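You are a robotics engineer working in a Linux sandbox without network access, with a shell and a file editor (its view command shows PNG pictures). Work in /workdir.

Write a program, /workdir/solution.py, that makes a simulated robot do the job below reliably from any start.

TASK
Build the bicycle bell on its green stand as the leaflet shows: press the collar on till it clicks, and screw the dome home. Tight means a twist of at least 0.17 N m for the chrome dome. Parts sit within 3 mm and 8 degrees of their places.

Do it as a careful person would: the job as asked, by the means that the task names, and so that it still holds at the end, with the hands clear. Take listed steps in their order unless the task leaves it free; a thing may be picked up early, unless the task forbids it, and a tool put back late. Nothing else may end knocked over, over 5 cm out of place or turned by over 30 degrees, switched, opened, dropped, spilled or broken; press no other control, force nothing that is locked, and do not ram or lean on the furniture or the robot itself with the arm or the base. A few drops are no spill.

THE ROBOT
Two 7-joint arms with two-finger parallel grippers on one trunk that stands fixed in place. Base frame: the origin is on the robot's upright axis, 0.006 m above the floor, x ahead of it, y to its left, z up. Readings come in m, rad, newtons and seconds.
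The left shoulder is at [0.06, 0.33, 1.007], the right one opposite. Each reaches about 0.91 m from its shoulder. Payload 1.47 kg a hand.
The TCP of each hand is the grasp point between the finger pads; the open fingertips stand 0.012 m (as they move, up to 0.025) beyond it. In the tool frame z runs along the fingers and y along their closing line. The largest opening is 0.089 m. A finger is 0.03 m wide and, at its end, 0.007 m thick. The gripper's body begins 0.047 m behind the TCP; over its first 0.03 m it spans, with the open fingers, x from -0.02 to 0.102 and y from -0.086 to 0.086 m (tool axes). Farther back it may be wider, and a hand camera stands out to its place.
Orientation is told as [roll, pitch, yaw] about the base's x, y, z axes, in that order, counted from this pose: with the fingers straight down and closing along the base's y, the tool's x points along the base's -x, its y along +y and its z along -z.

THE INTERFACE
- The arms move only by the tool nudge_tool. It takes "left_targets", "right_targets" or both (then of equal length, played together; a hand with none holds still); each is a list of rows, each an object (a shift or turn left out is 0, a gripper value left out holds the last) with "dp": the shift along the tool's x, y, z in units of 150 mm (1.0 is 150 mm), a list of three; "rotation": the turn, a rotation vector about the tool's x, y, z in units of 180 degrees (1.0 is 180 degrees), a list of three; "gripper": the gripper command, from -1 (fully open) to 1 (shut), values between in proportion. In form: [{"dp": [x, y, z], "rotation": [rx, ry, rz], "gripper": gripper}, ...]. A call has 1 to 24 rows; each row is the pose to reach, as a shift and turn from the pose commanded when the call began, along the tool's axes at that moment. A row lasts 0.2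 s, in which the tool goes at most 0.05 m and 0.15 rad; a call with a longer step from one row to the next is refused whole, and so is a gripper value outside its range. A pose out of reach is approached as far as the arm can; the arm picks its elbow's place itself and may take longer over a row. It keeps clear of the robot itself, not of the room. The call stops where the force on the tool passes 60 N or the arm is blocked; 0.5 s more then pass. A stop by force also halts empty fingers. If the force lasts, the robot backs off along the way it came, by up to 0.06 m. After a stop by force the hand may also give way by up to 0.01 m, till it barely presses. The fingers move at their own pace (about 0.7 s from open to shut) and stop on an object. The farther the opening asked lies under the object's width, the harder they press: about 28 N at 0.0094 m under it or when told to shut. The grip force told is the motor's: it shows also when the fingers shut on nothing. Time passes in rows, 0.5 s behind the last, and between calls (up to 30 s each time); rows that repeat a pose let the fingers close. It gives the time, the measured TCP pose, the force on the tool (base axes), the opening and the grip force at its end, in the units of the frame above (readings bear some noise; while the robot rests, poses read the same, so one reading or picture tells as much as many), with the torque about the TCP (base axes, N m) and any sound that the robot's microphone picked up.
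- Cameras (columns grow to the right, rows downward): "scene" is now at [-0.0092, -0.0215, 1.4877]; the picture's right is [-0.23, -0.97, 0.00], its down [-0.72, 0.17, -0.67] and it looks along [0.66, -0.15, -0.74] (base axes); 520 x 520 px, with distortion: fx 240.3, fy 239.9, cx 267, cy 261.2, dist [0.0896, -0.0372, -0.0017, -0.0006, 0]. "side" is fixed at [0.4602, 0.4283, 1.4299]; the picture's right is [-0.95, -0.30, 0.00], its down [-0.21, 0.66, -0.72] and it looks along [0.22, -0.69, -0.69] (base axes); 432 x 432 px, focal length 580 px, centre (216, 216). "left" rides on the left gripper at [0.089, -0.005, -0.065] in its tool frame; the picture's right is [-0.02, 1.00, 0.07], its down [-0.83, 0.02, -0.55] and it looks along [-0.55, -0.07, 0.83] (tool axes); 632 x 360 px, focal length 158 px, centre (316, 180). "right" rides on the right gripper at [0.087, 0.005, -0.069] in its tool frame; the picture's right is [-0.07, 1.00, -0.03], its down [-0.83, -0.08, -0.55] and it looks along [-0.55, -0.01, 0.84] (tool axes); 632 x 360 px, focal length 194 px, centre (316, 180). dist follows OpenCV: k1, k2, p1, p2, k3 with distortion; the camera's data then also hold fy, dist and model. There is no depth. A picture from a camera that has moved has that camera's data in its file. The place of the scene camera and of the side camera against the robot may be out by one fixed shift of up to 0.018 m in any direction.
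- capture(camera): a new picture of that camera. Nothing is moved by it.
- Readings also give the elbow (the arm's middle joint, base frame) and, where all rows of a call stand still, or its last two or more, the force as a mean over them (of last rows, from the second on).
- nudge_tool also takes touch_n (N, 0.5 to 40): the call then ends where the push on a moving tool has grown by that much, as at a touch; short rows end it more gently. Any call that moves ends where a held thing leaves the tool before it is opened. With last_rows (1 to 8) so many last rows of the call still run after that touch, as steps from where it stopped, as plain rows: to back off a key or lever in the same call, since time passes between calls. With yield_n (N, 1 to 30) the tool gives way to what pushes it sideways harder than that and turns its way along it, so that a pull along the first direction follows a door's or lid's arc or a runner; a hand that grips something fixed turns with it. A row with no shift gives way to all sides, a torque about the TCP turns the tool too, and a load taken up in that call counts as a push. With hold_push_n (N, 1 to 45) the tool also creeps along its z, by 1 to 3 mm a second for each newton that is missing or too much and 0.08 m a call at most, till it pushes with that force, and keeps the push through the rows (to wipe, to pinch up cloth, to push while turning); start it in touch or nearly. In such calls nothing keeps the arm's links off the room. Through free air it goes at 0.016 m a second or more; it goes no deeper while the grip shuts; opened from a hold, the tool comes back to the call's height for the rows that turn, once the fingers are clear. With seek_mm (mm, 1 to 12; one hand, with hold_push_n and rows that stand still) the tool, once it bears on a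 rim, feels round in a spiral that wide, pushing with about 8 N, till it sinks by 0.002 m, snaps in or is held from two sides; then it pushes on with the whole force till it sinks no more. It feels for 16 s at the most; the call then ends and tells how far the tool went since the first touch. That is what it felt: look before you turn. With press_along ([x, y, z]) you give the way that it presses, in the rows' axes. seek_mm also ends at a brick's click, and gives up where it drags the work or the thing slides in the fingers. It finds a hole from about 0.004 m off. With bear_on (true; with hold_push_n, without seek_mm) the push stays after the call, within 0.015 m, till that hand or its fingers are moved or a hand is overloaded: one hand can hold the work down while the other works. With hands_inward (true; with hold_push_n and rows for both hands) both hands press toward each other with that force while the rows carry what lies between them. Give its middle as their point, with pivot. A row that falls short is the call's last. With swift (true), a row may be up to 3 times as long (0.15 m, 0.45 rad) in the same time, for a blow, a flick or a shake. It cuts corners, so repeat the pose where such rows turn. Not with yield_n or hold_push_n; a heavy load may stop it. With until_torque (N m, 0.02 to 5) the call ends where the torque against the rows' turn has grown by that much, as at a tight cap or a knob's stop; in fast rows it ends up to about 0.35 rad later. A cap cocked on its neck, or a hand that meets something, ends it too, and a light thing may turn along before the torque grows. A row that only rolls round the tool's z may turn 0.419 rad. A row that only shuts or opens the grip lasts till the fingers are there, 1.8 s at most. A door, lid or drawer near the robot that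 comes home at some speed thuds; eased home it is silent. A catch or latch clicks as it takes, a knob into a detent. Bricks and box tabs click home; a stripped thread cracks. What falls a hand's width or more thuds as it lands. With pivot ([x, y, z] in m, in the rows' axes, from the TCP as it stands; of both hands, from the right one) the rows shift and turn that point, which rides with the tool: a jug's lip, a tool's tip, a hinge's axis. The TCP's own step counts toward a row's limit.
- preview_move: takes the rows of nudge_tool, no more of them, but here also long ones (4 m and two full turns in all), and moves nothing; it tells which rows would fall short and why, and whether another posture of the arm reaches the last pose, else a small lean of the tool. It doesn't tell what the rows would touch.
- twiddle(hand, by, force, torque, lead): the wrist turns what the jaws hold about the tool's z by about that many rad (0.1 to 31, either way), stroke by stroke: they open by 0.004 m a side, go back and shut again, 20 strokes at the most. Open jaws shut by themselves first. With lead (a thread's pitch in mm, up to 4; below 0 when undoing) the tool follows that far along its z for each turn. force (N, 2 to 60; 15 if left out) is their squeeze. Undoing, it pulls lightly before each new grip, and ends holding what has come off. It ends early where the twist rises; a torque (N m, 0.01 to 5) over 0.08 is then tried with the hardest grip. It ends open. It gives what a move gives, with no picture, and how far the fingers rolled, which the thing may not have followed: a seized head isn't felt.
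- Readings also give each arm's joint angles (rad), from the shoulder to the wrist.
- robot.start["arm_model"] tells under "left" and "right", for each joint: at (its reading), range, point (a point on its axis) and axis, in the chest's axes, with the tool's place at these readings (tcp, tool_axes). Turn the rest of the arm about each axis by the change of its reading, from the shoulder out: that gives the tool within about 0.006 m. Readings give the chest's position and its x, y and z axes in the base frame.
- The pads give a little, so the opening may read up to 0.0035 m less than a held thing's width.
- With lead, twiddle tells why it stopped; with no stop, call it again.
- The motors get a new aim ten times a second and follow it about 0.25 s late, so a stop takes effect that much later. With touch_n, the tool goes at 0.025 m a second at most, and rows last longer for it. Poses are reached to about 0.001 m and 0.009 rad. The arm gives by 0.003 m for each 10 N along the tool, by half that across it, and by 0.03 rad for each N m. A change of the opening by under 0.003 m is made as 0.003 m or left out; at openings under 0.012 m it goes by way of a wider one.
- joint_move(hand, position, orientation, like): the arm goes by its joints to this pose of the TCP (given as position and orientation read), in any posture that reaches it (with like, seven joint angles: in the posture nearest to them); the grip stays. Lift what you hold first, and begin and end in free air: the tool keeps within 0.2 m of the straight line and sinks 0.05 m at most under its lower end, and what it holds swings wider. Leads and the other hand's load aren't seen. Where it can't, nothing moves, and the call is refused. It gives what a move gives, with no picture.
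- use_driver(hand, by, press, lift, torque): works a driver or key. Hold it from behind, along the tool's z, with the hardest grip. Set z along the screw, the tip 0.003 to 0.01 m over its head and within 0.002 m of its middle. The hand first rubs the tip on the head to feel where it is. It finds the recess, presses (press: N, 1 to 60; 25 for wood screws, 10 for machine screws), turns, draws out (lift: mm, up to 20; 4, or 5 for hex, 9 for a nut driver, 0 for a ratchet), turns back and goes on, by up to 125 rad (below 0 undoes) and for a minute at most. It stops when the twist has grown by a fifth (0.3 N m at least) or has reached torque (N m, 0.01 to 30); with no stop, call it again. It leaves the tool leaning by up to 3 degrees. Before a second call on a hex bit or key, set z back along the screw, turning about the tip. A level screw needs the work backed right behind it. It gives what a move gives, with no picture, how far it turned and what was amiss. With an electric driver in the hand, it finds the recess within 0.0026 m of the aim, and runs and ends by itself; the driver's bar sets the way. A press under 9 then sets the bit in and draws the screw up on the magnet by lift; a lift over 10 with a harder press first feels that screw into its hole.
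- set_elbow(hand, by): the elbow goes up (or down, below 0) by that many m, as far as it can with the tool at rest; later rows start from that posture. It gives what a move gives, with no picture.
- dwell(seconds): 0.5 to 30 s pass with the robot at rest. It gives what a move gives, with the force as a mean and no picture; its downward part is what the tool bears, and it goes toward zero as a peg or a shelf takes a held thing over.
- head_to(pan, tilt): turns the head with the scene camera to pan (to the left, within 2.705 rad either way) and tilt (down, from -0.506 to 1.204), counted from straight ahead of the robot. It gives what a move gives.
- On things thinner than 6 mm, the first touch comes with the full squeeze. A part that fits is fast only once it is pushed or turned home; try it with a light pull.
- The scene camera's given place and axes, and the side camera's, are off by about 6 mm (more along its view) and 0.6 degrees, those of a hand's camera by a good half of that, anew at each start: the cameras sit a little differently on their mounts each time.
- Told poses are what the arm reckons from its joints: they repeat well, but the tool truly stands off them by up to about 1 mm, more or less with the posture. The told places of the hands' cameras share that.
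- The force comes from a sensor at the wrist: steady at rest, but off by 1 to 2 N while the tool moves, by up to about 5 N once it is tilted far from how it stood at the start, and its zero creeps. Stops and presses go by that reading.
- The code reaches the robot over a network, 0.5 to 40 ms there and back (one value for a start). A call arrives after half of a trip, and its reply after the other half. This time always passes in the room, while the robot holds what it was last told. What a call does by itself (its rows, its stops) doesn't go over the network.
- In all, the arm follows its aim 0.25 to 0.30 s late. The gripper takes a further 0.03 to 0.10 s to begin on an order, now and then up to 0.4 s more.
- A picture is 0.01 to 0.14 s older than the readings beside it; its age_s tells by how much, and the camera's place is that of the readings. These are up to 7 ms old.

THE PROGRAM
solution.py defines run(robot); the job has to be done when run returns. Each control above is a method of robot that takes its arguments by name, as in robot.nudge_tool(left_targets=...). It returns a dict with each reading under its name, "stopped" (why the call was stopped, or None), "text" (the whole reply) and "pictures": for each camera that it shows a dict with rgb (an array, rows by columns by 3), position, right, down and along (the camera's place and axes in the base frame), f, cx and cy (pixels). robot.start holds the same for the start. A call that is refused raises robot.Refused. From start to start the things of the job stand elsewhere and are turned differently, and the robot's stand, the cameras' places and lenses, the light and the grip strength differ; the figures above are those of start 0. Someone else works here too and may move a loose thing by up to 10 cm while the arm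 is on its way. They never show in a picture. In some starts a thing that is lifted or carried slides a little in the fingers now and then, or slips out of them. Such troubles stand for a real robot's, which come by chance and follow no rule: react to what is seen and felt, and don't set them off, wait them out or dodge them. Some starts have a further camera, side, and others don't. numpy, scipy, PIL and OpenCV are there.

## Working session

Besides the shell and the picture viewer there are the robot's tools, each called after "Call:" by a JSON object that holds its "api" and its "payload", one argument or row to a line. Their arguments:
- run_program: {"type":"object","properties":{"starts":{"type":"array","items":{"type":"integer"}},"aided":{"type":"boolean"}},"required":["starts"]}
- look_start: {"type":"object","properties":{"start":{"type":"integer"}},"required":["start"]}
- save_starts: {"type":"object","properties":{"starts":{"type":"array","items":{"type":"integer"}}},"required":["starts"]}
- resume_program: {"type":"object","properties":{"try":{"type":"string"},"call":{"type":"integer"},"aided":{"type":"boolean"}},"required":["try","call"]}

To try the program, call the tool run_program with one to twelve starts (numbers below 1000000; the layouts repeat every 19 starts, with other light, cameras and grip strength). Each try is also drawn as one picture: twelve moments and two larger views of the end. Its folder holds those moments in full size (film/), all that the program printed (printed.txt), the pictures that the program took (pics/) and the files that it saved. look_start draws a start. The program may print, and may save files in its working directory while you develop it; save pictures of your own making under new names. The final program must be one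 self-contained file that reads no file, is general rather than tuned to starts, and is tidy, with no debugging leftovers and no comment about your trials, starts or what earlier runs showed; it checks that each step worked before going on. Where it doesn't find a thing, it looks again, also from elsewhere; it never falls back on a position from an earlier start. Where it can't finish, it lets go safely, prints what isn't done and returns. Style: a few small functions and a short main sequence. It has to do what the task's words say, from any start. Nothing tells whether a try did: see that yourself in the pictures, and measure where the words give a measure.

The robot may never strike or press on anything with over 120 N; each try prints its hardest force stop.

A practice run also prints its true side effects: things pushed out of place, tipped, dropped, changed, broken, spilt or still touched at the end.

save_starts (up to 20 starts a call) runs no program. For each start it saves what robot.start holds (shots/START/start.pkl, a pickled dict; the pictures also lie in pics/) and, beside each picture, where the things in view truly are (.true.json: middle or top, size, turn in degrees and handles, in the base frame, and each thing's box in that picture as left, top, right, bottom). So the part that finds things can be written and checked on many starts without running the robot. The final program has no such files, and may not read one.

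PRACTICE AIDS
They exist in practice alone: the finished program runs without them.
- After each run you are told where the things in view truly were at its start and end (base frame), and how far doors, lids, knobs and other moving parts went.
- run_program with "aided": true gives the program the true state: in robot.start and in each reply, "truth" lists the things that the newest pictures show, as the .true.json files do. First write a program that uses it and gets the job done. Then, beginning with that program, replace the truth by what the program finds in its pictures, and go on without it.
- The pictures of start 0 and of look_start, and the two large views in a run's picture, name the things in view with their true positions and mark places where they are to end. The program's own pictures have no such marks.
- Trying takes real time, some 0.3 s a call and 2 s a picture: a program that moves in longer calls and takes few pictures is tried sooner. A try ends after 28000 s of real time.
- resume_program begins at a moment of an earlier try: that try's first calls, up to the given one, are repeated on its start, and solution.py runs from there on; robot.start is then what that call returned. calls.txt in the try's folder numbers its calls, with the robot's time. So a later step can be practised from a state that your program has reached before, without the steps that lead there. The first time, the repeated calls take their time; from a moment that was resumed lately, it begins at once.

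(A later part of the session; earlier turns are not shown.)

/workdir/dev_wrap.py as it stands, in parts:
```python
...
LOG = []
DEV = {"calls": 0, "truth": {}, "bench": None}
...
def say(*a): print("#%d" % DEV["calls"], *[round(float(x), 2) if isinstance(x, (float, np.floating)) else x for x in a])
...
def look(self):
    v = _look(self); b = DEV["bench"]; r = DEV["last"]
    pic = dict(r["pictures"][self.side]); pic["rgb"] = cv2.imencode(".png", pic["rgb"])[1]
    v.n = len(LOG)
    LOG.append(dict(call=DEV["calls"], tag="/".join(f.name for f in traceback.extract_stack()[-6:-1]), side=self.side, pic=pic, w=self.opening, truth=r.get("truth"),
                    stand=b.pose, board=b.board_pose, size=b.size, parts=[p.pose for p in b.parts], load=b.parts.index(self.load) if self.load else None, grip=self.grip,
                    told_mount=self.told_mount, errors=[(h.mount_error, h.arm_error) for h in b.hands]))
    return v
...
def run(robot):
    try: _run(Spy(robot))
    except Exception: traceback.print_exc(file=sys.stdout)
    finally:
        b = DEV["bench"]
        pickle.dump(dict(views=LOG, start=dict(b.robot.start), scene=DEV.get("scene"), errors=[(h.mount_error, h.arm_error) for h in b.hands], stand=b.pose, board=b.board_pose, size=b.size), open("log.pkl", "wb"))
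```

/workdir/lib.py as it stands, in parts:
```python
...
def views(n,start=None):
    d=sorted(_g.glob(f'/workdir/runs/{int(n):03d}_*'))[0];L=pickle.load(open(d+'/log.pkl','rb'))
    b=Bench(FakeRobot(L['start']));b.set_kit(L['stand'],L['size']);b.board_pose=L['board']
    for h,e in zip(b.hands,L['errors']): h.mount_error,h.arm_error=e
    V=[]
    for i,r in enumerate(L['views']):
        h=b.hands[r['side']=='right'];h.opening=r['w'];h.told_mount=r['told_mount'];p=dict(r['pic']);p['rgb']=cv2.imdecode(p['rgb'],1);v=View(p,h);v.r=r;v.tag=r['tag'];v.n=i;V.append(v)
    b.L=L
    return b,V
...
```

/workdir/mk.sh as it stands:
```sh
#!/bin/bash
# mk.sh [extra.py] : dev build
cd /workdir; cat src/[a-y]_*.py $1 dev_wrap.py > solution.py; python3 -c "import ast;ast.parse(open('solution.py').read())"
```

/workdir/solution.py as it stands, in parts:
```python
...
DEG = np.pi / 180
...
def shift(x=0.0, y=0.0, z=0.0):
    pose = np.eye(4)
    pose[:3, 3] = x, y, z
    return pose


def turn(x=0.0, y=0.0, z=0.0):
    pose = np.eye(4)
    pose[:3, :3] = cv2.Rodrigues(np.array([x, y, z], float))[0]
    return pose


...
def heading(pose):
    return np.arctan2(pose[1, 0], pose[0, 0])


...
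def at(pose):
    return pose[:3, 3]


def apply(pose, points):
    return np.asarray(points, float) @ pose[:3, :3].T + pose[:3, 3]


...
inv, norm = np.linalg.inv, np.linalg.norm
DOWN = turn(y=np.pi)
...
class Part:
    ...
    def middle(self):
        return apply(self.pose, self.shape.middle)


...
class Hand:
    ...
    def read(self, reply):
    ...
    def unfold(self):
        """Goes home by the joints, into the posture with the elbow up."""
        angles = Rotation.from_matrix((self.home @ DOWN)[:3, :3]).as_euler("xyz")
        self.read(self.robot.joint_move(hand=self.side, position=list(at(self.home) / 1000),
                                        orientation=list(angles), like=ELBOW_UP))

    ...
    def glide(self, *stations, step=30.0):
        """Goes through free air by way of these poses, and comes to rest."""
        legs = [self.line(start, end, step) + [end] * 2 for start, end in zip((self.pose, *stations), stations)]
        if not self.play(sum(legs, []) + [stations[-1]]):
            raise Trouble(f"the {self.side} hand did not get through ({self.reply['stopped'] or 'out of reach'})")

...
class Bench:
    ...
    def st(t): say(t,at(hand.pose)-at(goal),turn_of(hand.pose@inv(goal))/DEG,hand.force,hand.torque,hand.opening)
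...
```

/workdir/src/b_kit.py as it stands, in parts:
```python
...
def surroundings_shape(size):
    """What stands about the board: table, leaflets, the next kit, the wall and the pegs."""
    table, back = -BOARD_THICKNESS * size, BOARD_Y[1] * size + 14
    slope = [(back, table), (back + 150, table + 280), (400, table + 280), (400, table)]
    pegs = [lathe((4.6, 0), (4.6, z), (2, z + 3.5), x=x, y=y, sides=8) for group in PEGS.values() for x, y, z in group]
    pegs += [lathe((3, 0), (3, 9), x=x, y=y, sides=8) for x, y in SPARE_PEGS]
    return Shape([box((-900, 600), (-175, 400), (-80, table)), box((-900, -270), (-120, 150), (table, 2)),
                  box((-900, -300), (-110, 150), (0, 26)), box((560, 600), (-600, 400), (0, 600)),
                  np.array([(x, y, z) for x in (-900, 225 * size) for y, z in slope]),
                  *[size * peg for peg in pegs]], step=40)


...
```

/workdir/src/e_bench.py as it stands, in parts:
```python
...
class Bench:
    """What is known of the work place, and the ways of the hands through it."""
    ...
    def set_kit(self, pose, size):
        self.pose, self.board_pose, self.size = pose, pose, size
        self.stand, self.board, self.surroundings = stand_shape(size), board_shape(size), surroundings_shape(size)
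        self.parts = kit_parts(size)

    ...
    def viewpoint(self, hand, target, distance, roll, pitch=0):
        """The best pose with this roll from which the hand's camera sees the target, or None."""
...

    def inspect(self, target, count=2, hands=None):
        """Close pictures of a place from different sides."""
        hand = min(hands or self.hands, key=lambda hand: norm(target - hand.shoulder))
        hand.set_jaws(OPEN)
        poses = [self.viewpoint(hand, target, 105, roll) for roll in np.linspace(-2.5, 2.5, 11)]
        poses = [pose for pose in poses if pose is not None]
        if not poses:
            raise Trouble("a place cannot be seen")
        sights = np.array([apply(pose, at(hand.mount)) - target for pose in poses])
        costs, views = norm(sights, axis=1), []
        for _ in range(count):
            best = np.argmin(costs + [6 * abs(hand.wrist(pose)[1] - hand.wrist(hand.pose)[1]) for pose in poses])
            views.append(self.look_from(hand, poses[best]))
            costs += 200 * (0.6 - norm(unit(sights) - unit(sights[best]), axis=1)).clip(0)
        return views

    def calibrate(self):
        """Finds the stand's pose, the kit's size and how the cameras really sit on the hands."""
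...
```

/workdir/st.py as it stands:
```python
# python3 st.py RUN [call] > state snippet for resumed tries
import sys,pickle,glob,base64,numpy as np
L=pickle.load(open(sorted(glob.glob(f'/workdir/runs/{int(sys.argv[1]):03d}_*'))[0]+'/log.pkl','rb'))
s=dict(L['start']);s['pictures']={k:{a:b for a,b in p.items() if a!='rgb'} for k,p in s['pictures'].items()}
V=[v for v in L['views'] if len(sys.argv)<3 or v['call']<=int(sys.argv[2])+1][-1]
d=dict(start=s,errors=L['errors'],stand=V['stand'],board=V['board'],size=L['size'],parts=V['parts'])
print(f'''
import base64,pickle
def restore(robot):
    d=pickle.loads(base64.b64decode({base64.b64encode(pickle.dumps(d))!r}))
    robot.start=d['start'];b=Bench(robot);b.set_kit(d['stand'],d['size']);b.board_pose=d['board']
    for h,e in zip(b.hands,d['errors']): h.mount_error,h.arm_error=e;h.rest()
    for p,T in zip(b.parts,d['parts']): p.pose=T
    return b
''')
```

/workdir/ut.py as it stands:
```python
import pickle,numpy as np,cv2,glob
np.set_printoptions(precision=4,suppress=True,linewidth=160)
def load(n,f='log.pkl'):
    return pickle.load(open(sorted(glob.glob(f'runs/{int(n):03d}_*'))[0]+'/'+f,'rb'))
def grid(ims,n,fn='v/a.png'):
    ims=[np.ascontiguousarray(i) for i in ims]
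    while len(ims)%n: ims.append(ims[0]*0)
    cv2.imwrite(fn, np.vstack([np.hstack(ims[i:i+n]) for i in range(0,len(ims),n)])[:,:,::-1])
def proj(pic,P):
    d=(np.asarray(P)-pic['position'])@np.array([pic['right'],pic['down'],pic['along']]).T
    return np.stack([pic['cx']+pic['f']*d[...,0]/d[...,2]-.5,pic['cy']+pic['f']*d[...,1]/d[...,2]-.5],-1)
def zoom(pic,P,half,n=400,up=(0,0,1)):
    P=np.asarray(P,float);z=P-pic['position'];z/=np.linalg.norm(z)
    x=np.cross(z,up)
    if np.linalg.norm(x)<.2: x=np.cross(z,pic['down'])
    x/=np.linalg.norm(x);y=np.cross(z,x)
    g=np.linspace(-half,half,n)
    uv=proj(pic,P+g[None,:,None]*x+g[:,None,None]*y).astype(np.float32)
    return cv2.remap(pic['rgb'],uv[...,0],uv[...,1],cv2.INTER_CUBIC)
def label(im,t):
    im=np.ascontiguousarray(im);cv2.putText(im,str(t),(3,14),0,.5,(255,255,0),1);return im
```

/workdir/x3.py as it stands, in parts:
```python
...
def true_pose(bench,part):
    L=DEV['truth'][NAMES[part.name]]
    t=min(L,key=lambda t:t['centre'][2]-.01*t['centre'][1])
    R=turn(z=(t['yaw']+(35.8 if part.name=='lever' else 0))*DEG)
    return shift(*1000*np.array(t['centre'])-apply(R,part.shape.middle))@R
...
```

```bash
cd /workdir && head -n -16 runs/014*/printed.txt | cut -c1-260
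```

```text
#3 turned [-1.02 -0.6   3.64] [ -0.14  -0.04 -90.31] [ 0.7  0.1 -0.1] [-0.07  0.13 -0.01] 56.9
#5 [('dome', [0.64, -0.207, 0.842], -149.0, 0), ('base', [0.639, -0.206, 0.803], -101.0, 0), ('ever', [0.621, -0.193, 0.831], -105.0, 0)] [0.831, 0.853] [ 0.2  0.1 -0.1] [-0.06  0.08 -0.04]
#10 turned [-0.62 -0.4   3.84] [  0.19   0.17 -90.03] [-4.3 -1.   4.6] [-0.02  0.06  0.02] 56.9
#15 turned [-0.72  0.1   3.84] [ -0.24  -0.21 -90.43] [-0.1  0.3  3.2] [-0.06  0.19  0.  ] 56.9
#20 turned [-0.62 -0.7   3.74] [ -0.06  -0.31 -89.8 ] [-2.1 -1.8  4.2] [0.   0.07 0.03] 56.9
#22 [('dome', [0.64, -0.206, 0.841], -60.0, 0), ('base', [0.639, -0.206, 0.803], -101.0, 0), ('ever', [0.621, -0.193, 0.831], -105.0, 0)] [0.83, 0.852] [-1.9 -1.6  4.1] [-0.02  0.05  0.02]
#27 turned [-0.82 -0.7   3.24] [ -0.26  -0.57 -89.79] [-0.1 -2.   3.5] [-0.05  0.05  0.02] 56.9
#32 turned [-1.02 -0.6   3.04] [  0.1    0.08 -90.43] [-0.7 -1.7  4.4] [-0.01  0.14  0.03] 56.9
#37 turned [-0.92 -0.3   2.44] [ -0.    -0.   -90.03] [-2.8 -0.1  4. ] [0.01 0.01 0.02] 56.9
#39 [('dome', [0.64, -0.206, 0.841], 30.0, 0), ('base', [0.639, -0.206, 0.803], -101.0, 0), ('ever', [0.621, -0.193, 0.831], -105.0, 0)] [0.83, 0.852] [-2.4 -0.4  3.8] [0.05 0.06 0.02]
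#44 turned [-0.92 -0.8   2.54] [ -0.18   0.01 -89.8 ] [-1.1 -1.7  5.1] [-0.09  0.05  0.04] 56.9
#49 turned [-0.72 -0.2   2.44] [ -0.    -0.   -89.97] [-3.1 -0.2  3. ] [-0.06  0.07  0.02] 56.9
#54 turned [-0.52 -0.4   2.44] [ -0.03   0.32 -90.08] [-4.3 -0.7  4.4] [-0.05  0.02  0.02] 56.9
#56 [('dome', [0.64, -0.206, 0.84], 120.0, 0), ('base', [0.639, -0.206, 0.803], -102.0, 0), ('ever', [0.621, -0.192, 0.831], -105.0, 0)] [0.829, 0.851] [-3.7 -0.4  4.3] [-0.09  0.07  0.02]
#61 turned [-0.72 -0.9   1.84] [  0.01   0.18 -89.68] [ 0.  -1.4  3.1] [-0.01  0.04  0.03] 56.9
#66 turned [-0.62  0.2   1.14] [  0.01   0.18 -89.8 ] [-2.9 -0.6  2.3] [-0.03  0.03  0.02] 56.9
#71 turned [-0.72 -0.1   0.64] [ -0.18   0.01 -89.8 ] [ 0.1 -0.4  3. ] [-0.01  0.05  0.02] 56.9
#73 [('dome', [0.64, -0.206, 0.839], -150.0, 0), ('base', [0.639, -0.206, 0.803], -102.0, 0), ('ever', [0.621, -0.192, 0.831], -105.0, 0)] [0.828, 0.851] [-0.1 -1.   3. ] [0.08 0.03 0.02]
   #78 nudge_tool stopped in row 13 (right hand): the torque grew by the amount asked; the commanded pose is {}
#78 turned [-0.42 -0.    0.84] [  0.09   0.09 -80.17] [1.  0.6 0.5] [-0.07  0.07 -0.07] 56.9
#80 [('dome', [0.64, -0.206, 0.839], 130.0, 0), ('base', [0.639, -0.206, 0.803], -102.0, 0), ('ever', [0.621, -0.192, 0.831], -105.0, 0)] [0.828, 0.85] [ 1.   0.1 -0.1] [-0.02  0.09 -0.07]
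#84 again [0.18 0.2  0.54] [ 0.25  0.27 -0.07] [0.9 0.3 0. ] [-0.07  0.1   0.  ] 58.0
#85 push [0.18 0.2  0.54] [ 0.25  0.27 -0.07] [ 1.1 -0.1  0.2] [-0.01  0.09  0.01] 58.0
   #86 nudge_tool stopped in row 5 (right hand): the torque grew by the amount asked; the commanded pose is  {}
#86 tight [0.08 0.2  0.44] [ 0.2   0.27 -3.28] [0.7 0.1 0.1] [-0.06  0.06  0.1 ] 58.0
```

```bash
cd /workdir
python3 - <<'EOF'
def sub(f,a,b):
    s=open(f).read(); assert a in s,(f,a); open(f,'w').write(s.replace(a,b))
sub('src/e_bench.py',"def inspect(self, target, count=2, hands=None):","def inspect(self, target, distance=105, count=2, hands=None):")
sub('src/e_bench.py',"self.viewpoint(hand, target, 105, roll)","self.viewpoint(hand, target, distance, roll)")
sub('dev_wrap.py','scene=DEV.get("scene")','truth=DEV["truth"]')
EOF
sed '/^def grips/,$d' x3.py > x6.py; cat >> x6.py <<'EOF'
def overview(bench):
    for hand in bench.hands:
        for share in (1,.3):
            hand.glide(shift(620,share*hand.shoulder[1],1060)@turn(y=-35*DEG)@turn(z=np.pi)@DOWN);hand.look()
        hand.glide(hand.home)
def survey(bench):
    for x in (210,0,-190): bench.inspect(apply(bench.board_pose,(x,-20,0)),220)
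def run(robot):
    bench=Bench(robot)
    for h in bench.hands: h.unfold()
    overview(bench)
    b=DEV['truth']['bell base'][0];c=np.array(b['centre'])*1000;c[2]=b['foot_top_z'][0]*1000
    bench.set_kit(shift(*c)@turn(z=b['yaw']*DEG),b['size'][2]/.09)
    bench.calibrate()
    say(at(bench.pose),heading(bench.pose)/DEG,bench.size,[(h.mount_error,h.arm_error) for h in bench.hands])
    survey(bench)
    for p in bench.parts: p.pose=true_pose(bench,p)
    for p in sorted(bench.parts[:5]+bench.parts[6:],key=lambda p:-p.pose[1,3]):
        n=len(LOG)
        try: bench.inspect(p.middle(),count=3)
        except Trouble as e: say(p.name,e)
        for l in LOG[n:]: l['tag']=p.name
    for n in ('leaflet','hub cone','bicycle bell board'):
        t=DEV['truth'][n][0];say(n,apply(inv(bench.pose),1000*np.array(t['centre'])),t['yaw']-heading(bench.pose)/DEG,t['size'])
EOF
./mk.sh x6.py
```

```text
(no output)
```

Call:
{"api": "run_program", "payload": {
  "starts": [1,3,5,6,11,16,17],
  "aided": true
}}

```text
start 1: the program ran to its end; ended at 288 s after 152 calls; force stops 0; side effects: none; picture: runs/015_start1/film.png
truly, at the start (base frame, m): thumb lever middle [0.602, 0.049, 0.755], turned -29.0 degrees; lever spring middle [0.752, 0.052, 0.758], turned 93.0 degrees; cog middle [0.664, 0.061, 0.764], turned 42.0 degrees; spinner middle [0.579, -0.052, 0.752], turned -103.0 degrees; chrome dome middle [0.675, -0.282, 0.753], turned 89.0 degrees; black lock nut middle [0.643, 0.298, 0.762], turned -93.0 degrees; bell base middle [0.697, -0.024, 0.798], turned -93.0 degrees; lock washer middle [0.637, 0.351, 0.763], turned -93.0 degrees; bicycle bell board middle [0.694, -0.024, 0.754], turned -93.0 degrees; hub cone middle [0.701, 0.294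, 0.763], turned -93.0 degrees; snap ring middle [0.696, 0.366, 0.763], turned -93.0 degrees
truly, at the end (base frame, m): thumb lever middle [0.602, 0.049, 0.755], turned -29.0 degrees; lever spring middle [0.752, 0.052, 0.758], turned 93.0 degrees; cog middle [0.664, 0.061, 0.764], turned 42.0 degrees; spinner middle [0.579, -0.052, 0.752], turned -103.0 degrees; striker ring middle [0.649, -0.106, 0.764], turned -99.0 degrees; striker ring middle [0.646, -0.155, 0.764], turned -94.0 degrees; collar middle [0.724, -0.132, 0.758], turned 100.0 degrees; chrome dome middle [0.675, -0.282, 0.753], turned 89.0 degrees; bell base middle [0.697, -0.024, 0.798], turned -93.0 degrees; bicycle bell board middle [0.694, -0.024, 0.754], turned -93.0 degrees; snap ring middle [0.696, 0.366, 0.763], turned -93.0 degrees; leaflet middle [0.908, 0.027, 0.871], turned -94.0 degrees; hub cone middle [0.701, 0.294, 0.763], turned -93.0 degrees; hub sprocket middle [0.684, 0.453, 0.762], turned -93.0 degrees; driver middle [0.77, 0.3, 0.764], turned -93.0 degrees; ball cage middle [0.777, 0.377, 0.756], turned -93.0 degrees
#60 [698.7  -23.95 753.41] -93.1 0.97 [(array([ 0.16, -1.05, -3.09,  0.18, -0.13,  0.11]), array([-0.63, -0.04,  0.4 ])), (array([-2.6 ,  4.37,  0.45,  0.21,  0.28, -0.03]), array([ 0.63,  0.04, -0.4 ]))]
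#152 leaflet [-62.19 206.24 117.59] -0.9 [0.406, 0.186, 0.257]
#152 hub cone [-317.61  -14.9     9.59] 0.1 [0.023, 0.022, 0.012]
#152 bicycle bell board [ 0.3  -4.69  0.59] 0.1 [0.433, 0.187, 0.024]

start 3: the program ran to its end; ended at 281 s after 153 calls; force stops 0; side effects: none; picture: runs/015_start3/film.png
truly, at the start (base frame, m): thumb lever middle [0.7, 0.335, 0.759], turned -153.0 degrees; lever spring middle [0.693, 0.216, 0.759], turned -78.0 degrees; cog middle [0.619, 0.201, 0.759], turned -157.0 degrees; spinner middle [0.557, 0.145, 0.743], turned 101.0 degrees; striker ring middle [0.649, 0.032, 0.759], turned -93.0 degrees; striker ring middle [0.659, -0.017, 0.759], turned -60.0 degrees; collar middle [0.723, 0.047, 0.759], turned -78.0 degrees; chrome dome middle [0.625, -0.098, 0.757], turned -120.0 degrees; black lock nut middle [0.538, 0.416, 0.757], turned -78.0 degrees; lock washer middle [0.518, 0.467, 0.758], turned -78.0 degrees; hub cone middle [0.596, 0.428, 0.758], turned -78.0 degrees; bell base middle [0.674, 0.125, 0.794], turned -78.0 degrees; bicycle bell board middle [0.671, 0.124, 0.749], turned -78.0 degrees; snap ring middle [0.572, 0.497, 0.758], turned -78.0 degrees
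truly, at the end (base frame, m): thumb lever middle [0.7, 0.335, 0.759], turned -153.0 degrees; lever spring middle [0.693, 0.216, 0.759], turned -78.0 degrees; cog middle [0.619, 0.201, 0.759], turned -157.0 degrees; spinner middle [0.557, 0.145, 0.743], turned 101.0 degrees; striker ring middle [0.649, 0.032, 0.759], turned -93.0 degrees; striker ring middle [0.659, -0.017, 0.759], turned -60.0 degrees; collar middle [0.723, 0.047, 0.759], turned -78.0 degrees; chrome dome middle [0.625, -0.098, 0.757], turned -120.0 degrees; bell base middle [0.674, 0.125, 0.794], turned -78.0 degrees; bicycle bell board middle [0.671, 0.124, 0.749], turned -78.0 degrees; hub cone middle [0.596, 0.428, 0.758], turned -78.0 degrees; leaflet middle [0.887, 0.155, 0.872], turned -78.0 degrees; snap ring middle [0.572, 0.497, 0.758], turned -78.0 degrees; driver middle [0.663, 0.451, 0.759], turned -78.0 degrees; ball cage middle [0.649, 0.53, 0.759], turned -78.0 degrees; hub sprocket middle [0.537, 0.58, 0.757], turned -78.0 degrees
#60 [675.3  124.91 748.43] -78.21 0.99 [(array([-0.75,  1.25,  7.08,  0.32,  0.11,  0.05]), array([ 0.2 ,  0.23, -0.03])), (array([-6.39, -1.09,  3.83,  0.19,  0.17,  0.06]), array([-0.2 , -0.23,  0.03]))]
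#153 leaflet [ 13.8  213.39 123.57] 0.21 [0.43, 0.197, 0.271]
#153 hub cone [-312.89  -15.7     9.57] 0.21 [0.024, 0.023, 0.012]
#153 bicycle bell board [ 0.02 -4.39  0.57] 0.21 [0.443, 0.191, 0.024]

start 5: the program ran to its end; ended at 285 s after 154 calls; force stops 0; side effects: none; picture: runs/015_start5/film.png
truly, at the start (base frame, m): thumb lever middle [0.702, 0.069, 0.767], turned -14.0 degrees; lever spring middle [0.705, -0.089, 0.772], turned 179.0 degrees; cog middle [0.63, -0.074, 0.772], turned 148.0 degrees; spinner middle [0.737, 0.021, 0.773], turned 38.0 degrees; striker ring middle [0.591, -0.244, 0.772], turned -89.0 degrees; striker ring middle [0.58, -0.295, 0.772], turned 84.0 degrees; collar middle [0.666, -0.26, 0.772], turned -101.0 degrees; chrome dome middle [0.618, -0.388, 0.773], turned -42.0 degrees; black lock nut middle [0.635, 0.142, 0.771], turned -101.0 degrees; lock washer middle [0.636, 0.199, 0.772], turned -101.0 degrees; bell base middle [0.652, -0.168, 0.808], turned -101.0 degrees; bicycle bell board middle [0.648, -0.167, 0.762], turned -101.0 degrees; hub cone middle [0.695, 0.13, 0.772], turned -101.0 degrees; snap ring middle [0.7, 0.207, 0.771], turned -101.0 degrees
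truly, at the end (base frame, m): thumb lever middle [0.702, 0.069, 0.767], turned -14.0 degrees; lever spring middle [0.705, -0.089, 0.772], turned 179.0 degrees; cog middle [0.63, -0.074, 0.772], turned 148.0 degrees; spinner middle [0.737, 0.021, 0.773], turned 38.0 degrees; striker ring middle [0.591, -0.244, 0.772], turned -89.0 degrees; striker ring middle [0.58, -0.295, 0.772], turned 84.0 degrees; collar middle [0.666, -0.26, 0.772], turned -101.0 degrees; chrome dome middle [0.618, -0.388, 0.773], turned -42.0 degrees; leaflet middle [0.846, -0.307, 0.878], turned -102.0 degrees; bell base middle [0.652, -0.168, 0.808], turned -101.0 degrees; bicycle bell board middle [0.648, -0.167, 0.762], turned -101.0 degrees; lock washer middle [0.636, 0.199, 0.772], turned -101.0 degrees; hub sprocket middle [0.701, 0.301, 0.771], turned -101.0 degrees; snap ring middle [0.7, 0.207, 0.771], turned -101.0 degrees; black lock nut middle [0.635, 0.142, 0.771], turned -101.0 degrees; hub gear board middle [0.761, 0.402, 0.763], turned -101.0 degrees
#60 [ 652.81 -168.66  761.64] -101.31 1.01 [(array([ 1.37,  0.09,  5.2 ,  0.13, -0.62, -0.06]), array([-0.51, -0.37,  0.02])), (array([-3.31, -1.64,  4.35,  0.16, -0.23, -0.09]), array([ 0.5 ,  0.37, -0.02]))]
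#154 leaflet [ 97.78 216.56 116.36] -0.69 [0.406, 0.186, 0.256]
#154 hub cone [-301.14  -17.17   10.36] 0.31 [0.025, 0.024, 0.013]
#154 bicycle bell board [-0.69 -5.04  0.36] 0.31 [0.452, 0.195, 0.025]

start 6: the program ran to its end; ended at 287 s after 153 calls; force stops 0; side effects: none; picture: runs/015_start6/film.png
truly, at the start (base frame, m): thumb lever middle [0.598, -0.025, 0.746], turned -23.0 degrees; lever spring middle [0.693, 0.116, 0.754], turned -168.0 degrees; cog middle [0.624, 0.099, 0.754], turned -112.0 degrees; spinner middle [0.75, 0.079, 0.754], turned -101.0 degrees; striker ring middle [0.658, -0.059, 0.754], turned 115.0 degrees; striker ring middle [0.669, -0.105, 0.754], turned 121.0 degrees; collar middle [0.716, -0.056, 0.748], turned 91.0 degrees; chrome dome middle [0.788, -0.123, 0.755], turned 61.0 degrees; black lock nut middle [0.537, 0.322, 0.754], turned -77.0 degrees; lock washer middle [0.515, 0.375, 0.755], turned -77.0 degrees; hub cone middle [0.598, 0.336, 0.755], turned -77.0 degrees; snap ring middle [0.571, 0.408, 0.755], turned -77.0 degrees; bell base middle [0.678, 0.029, 0.786], turned -76.0 degrees; driver middle [0.667, 0.362, 0.756], turned -77.0 degrees; bicycle bell board middle [0.675, 0.028, 0.744], turned -76.0 degrees; hub sprocket middle [0.533, 0.495, 0.754], turned -77.0 degrees
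truly, at the end (base frame, m): thumb lever middle [0.598, -0.025, 0.746], turned -23.0 degrees; lever spring middle [0.693, 0.116, 0.754], turned -168.0 degrees; cog middle [0.624, 0.099, 0.754], turned -112.0 degrees; spinner middle [0.75, 0.079, 0.754], turned -101.0 degrees; striker ring middle [0.658, -0.059, 0.754], turned 115.0 degrees; striker ring middle [0.669, -0.105, 0.754], turned 121.0 degrees; collar middle [0.716, -0.056, 0.748], turned 91.0 degrees; chrome dome middle [0.788, -0.123, 0.755], turned 61.0 degrees; bell base middle [0.678, 0.029, 0.786], turned -76.0 degrees; bicycle bell board middle [0.675, 0.028, 0.744], turned -76.0 degrees; leaflet middle [0.884, 0.117, 0.866], turned -78.0 degrees; hub cone middle [0.598, 0.336, 0.755], turned -77.0 degrees; snap ring middle [0.571, 0.408, 0.755], turned -77.0 degrees; driver middle [0.667, 0.362, 0.756], turned -77.0 degrees; ball cage middle [0.652, 0.444, 0.756], turned -77.0 degrees; hub sprocket middle [0.533, 0.495, 0.754], turned -77.0 degrees
#60 [679.47  29.46 744.37] -76.13 0.93 [(array([ 2.25,  0.72,  4.1 ,  0.37, -0.18,  0.33]), array([-0.04,  0.23,  0.11])), (array([-0.46, -3.88, -7.51, -0.02, -0.01,  0.07]), array([ 0.04, -0.23, -0.12]))]
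#153 leaflet [-35.96 219.55 121.63] -1.87 [0.421, 0.193, 0.266]
#153 hub cone [-317.14   -5.61   10.63] -0.87 [0.025, 0.024, 0.013]
#153 bicycle bell board [ 0.34 -4.69 -0.37] 0.13 [0.418, 0.18, 0.023]

start 11: the program ran to its end; ended at 278 s after 150 calls; force stops 0; side effects: none; picture: runs/015_start11/film.png
truly, at the start (base frame, m): thumb lever middle [0.647, 0.007, 0.766], turned 45.0 degrees; lever spring middle [0.746, -0.077, 0.765], turned -98.0 degrees; cog middle [0.669, -0.066, 0.765], turned 43.0 degrees; spinner middle [0.663, 0.103, 0.749], turned -141.0 degrees; striker ring middle [0.639, -0.238, 0.765], turned 102.0 degrees; striker ring middle [0.631, -0.289, 0.765], turned 98.0 degrees; collar middle [0.715, -0.249, 0.765], turned -98.0 degrees; chrome dome middle [0.712, -0.429, 0.754], turned -19.0 degrees; black lock nut middle [0.666, 0.159, 0.763], turned -98.0 degrees; bell base middle [0.696, -0.158, 0.801], turned -98.0 degrees
truly, at the end (base frame, m): thumb lever middle [0.647, 0.007, 0.766], turned 45.0 degrees; lever spring middle [0.746, -0.077, 0.765], turned -98.0 degrees; cog middle [0.669, -0.066, 0.765], turned 43.0 degrees; spinner middle [0.663, 0.103, 0.749], turned -141.0 degrees; striker ring middle [0.639, -0.238, 0.765], turned 102.0 degrees; striker ring middle [0.631, -0.289, 0.765], turned 98.0 degrees; collar middle [0.715, -0.249, 0.765], turned -98.0 degrees; chrome dome middle [0.712, -0.429, 0.754], turned -19.0 degrees; bell base middle [0.696, -0.158, 0.801], turned -98.0 degrees; bicycle bell board middle [0.692, -0.157, 0.755], turned -98.0 degrees; leaflet middle [0.906, -0.189, 0.882], turned -98.0 degrees; lock washer middle [0.665, 0.214, 0.764], turned -98.0 degrees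; hub sprocket middle [0.722, 0.316, 0.763], turned -98.0 degrees; snap ring middle [0.727, 0.225, 0.764], turned -98.0 degrees; black lock nut middle [0.666, 0.159, 0.763], turned -98.0 degrees; planet gear middle [0.719, 0.507, 0.763], turned -98.0 degrees
#60 [ 697.09 -157.85  754.67] -98.22 1.01 [(array([ 1.62, -4.95, -1.42,  0.09, -0.23, -0.23]), array([-0.22, -0.24, -0.1 ])), (array([ 3.41,  4.14, 10.16, -0.06,  0.01,  0.19]), array([0.22, 0.24, 0.1 ]))]
#150 leaflet [  0.95 211.21 127.33] 0.22 [0.442, 0.203, 0.279]
#150 hub cone [-308.67  -16.41    9.33] 0.22 [0.024, 0.023, 0.012]
#150 bicycle bell board [-0.11 -5.16  0.33] 0.22 [0.453, 0.195, 0.025]

start 16: the program ran to its end; ended at 287 s after 154 calls; force stops 0; side effects: none; picture: runs/015_start16/film.png
truly, at the start (base frame, m): thumb lever middle [0.605, -0.084, 0.748], turned -53.0 degrees; lever spring middle [0.741, -0.024, 0.758], turned -90.0 degrees; cog middle [0.665, -0.024, 0.758], turned 90.0 degrees; spinner middle [0.729, 0.108, 0.758], turned 110.0 degrees; striker ring middle [0.659, -0.197, 0.757], turned -81.0 degrees; striker ring middle [0.659, -0.247, 0.757], turned 99.0 degrees; collar middle [0.735, -0.197, 0.757], turned -90.0 degrees; chrome dome middle [0.655, -0.33, 0.759], turned 1.0 degrees; black lock nut middle [0.629, 0.197, 0.756], turned -90.0 degrees; lock washer middle [0.619, 0.252, 0.757], turned -90.0 degrees; hub cone middle [0.689, 0.197, 0.757], turned -90.0 degrees; snap ring middle [0.679, 0.271, 0.756], turned -90.0 degrees; bell base middle [0.704, -0.11, 0.792], turned -90.0 degrees; driver middle [0.76, 0.206, 0.758], turned -90.0 degrees; bicycle bell board middle [0.7, -0.11, 0.747], turned -90.0 degrees; hub sprocket middle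 [0.662, 0.361, 0.756], turned -90.0 degrees
truly, at the end (base frame, m): thumb lever middle [0.605, -0.084, 0.748], turned -53.0 degrees; lever spring middle [0.741, -0.024, 0.758], turned -90.0 degrees; cog middle [0.665, -0.024, 0.758], turned 90.0 degrees; spinner middle [0.729, 0.108, 0.758], turned 110.0 degrees; striker ring middle [0.659, -0.197, 0.757], turned -81.0 degrees; striker ring middle [0.659, -0.247, 0.757], turned 99.0 degrees; collar middle [0.735, -0.197, 0.757], turned -90.0 degrees; chrome dome middle [0.655, -0.33, 0.759], turned 1.0 degrees; bell base middle [0.704, -0.11, 0.792], turned -90.0 degrees; bicycle bell board middle [0.7, -0.11, 0.747], turned -90.0 degrees; leaflet middle [0.917, -0.085, 0.871], turned -90.0 degrees; lock washer middle [0.619, 0.252, 0.757], turned -90.0 degrees; hub sprocket middle [0.662, 0.361, 0.756], turned -90.0 degrees; snap ring middle [0.679, 0.271, 0.756], turned -90.0 degrees; black lock nut middle [0.629, 0.197, 0.756], turned -90.0 degrees; hub cone middle [0.689, 0.197, 0.757], turned -90.0 degrees
#60 [ 704.93 -110.06  747.02] -90.05 1.0 [(array([ 0.27, -1.21,  3.09, -0.05,  0.23,  0.18]), array([ 0.19, -0.  ,  0.31])), (array([-1.26, -1.11, -3.65,  0.37,  0.21, -0.23]), array([-0.19,  0.  , -0.31]))]
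#154 leaflet [-25.23 212.05 123.98] 0.05 [0.431, 0.198, 0.272]
#154 hub cone [-307.05  -16.17    9.98] 0.05 [0.024, 0.023, 0.013]
#154 bicycle bell board [-0.05 -4.93 -0.02] 0.05 [0.446, 0.193, 0.024]

start 17: the program ran to its end; ended at 290 s after 154 calls; force stops 0; side effects: none; picture: runs/015_start17/film.png
truly, at the start (base frame, m): thumb lever middle [0.551, -0.139, 0.755], turned 172.0 degrees; lever spring middle [0.676, -0.001, 0.754], turned 122.0 degrees; cog middle [0.605, -0.002, 0.754], turned -99.0 degrees; spinner middle [0.641, 0.151, 0.74], turned 166.0 degrees; striker ring middle [0.604, -0.164, 0.754], turned -96.0 degrees; striker ring middle [0.605, -0.211, 0.754], turned -86.0 degrees; chrome dome middle [0.659, -0.313, 0.75], turned -142.0 degrees; bell base middle [0.643, -0.082, 0.787], turned -89.0 degrees; bicycle bell board middle [0.64, -0.082, 0.745], turned -89.0 degrees; black lock nut middle [0.566, 0.214, 0.754], turned -89.0 degrees; lock washer middle [0.555, 0.27, 0.755], turned -89.0 degrees; hub cone middle [0.627, 0.215, 0.755], turned -89.0 degrees
truly, at the end (base frame, m): thumb lever middle [0.551, -0.139, 0.755], turned 172.0 degrees; lever spring middle [0.676, -0.001, 0.754], turned 122.0 degrees; cog middle [0.605, -0.002, 0.754], turned -99.0 degrees; spinner middle [0.641, 0.151, 0.74], turned 166.0 degrees; striker ring middle [0.604, -0.164, 0.754], turned -96.0 degrees; striker ring middle [0.605, -0.211, 0.754], turned -86.0 degrees; chrome dome middle [0.659, -0.313, 0.75], turned -142.0 degrees; bell base middle [0.643, -0.082, 0.787], turned -89.0 degrees; bicycle bell board middle [0.64, -0.082, 0.745], turned -89.0 degrees; lock washer middle [0.555, 0.27, 0.755],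 turned -89.0 degrees; hub sprocket middle [0.596, 0.382, 0.754], turned -89.0 degrees; snap ring middle [0.616, 0.291, 0.755], turned -89.0 degrees; leaflet middle [0.859, -0.068, 0.867], turned -87.0 degrees; black lock nut middle [0.566, 0.214, 0.754], turned -89.0 degrees; hub cone middle [0.627, 0.215, 0.755], turned -89.0 degrees; ball cage middle [0.701, 0.309, 0.748], turned -89.0 degrees
#60 [645.01 -81.88 743.51] -88.91 0.94 [(array([ 3.6 , -2.87, -3.04,  0.09, -0.53,  0.65]), array([ 0.31, -0.54, -0.45])), (array([ 0.49,  1.91,  0.32,  0.31, -0.06,  0.22]), array([-0.31,  0.54,  0.46]))]
#154 leaflet [ -9.8  214.22 123.49] 1.91 [0.425, 0.195, 0.268]
#154 hub cone [-297.16  -12.35   11.49] -0.09 [0.025, 0.023, 0.013]
#154 bicycle bell board [ 0.03 -5.01  1.49] -0.09 [0.418, 0.181, 0.023]
```

```bash
cd /workdir && python3 - <<'EOF'
def sub(f,a,b):
    s=open(f).read(); assert a in s,(f,a); open(f,'w').write(s.replace(a,b))
sub('lib.py',"""f'/workdir/runs/{int(n):03d}_*'))[0];L""","""f'/workdir/runs/{int(n):03d}_start{"*" if start is None else start}'))[0];L""")
sub('src/b_kit.py',"BOARD_Y[1] * size + 14","106")
sub('src/b_kit.py',"for x in (-900, 225 * size)","for x in (-900, 340)")
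EOF
cat >> lib.py <<'EOF'
def sub(f,a,b):
    s=open(f).read(); assert a in s,(f,a); open(f,'w').write(s.replace(a,b))
def starts(n): return sorted(int(d.split('start')[1]) for d in _g.glob(f'/workdir/runs/{int(n):03d}_*'))
EOF
cat > ed.py <<'EOF'
def sub(f,a,b):
    s=open(f).read(); assert a in s,(f,a); open(f,'w').write(s.replace(a,b))
def between(f,a,b,new):
    s=open(f).read(); i=s.index(a); j=s.index(b,i) if b else len(s); open(f,'w').write(s[:i]+new+s[j:])
EOF
cat > t3.py <<'EOF'
from lib import *
ims=[]
for s in (1,5,17):
    b,V=views(15,s);ims+=[label(v.rgb.copy(),s) for v in (V[0],V[1],V[3])]
grid(ims,3)
EOF
python3 t3.py
```

```text
(no output)
```

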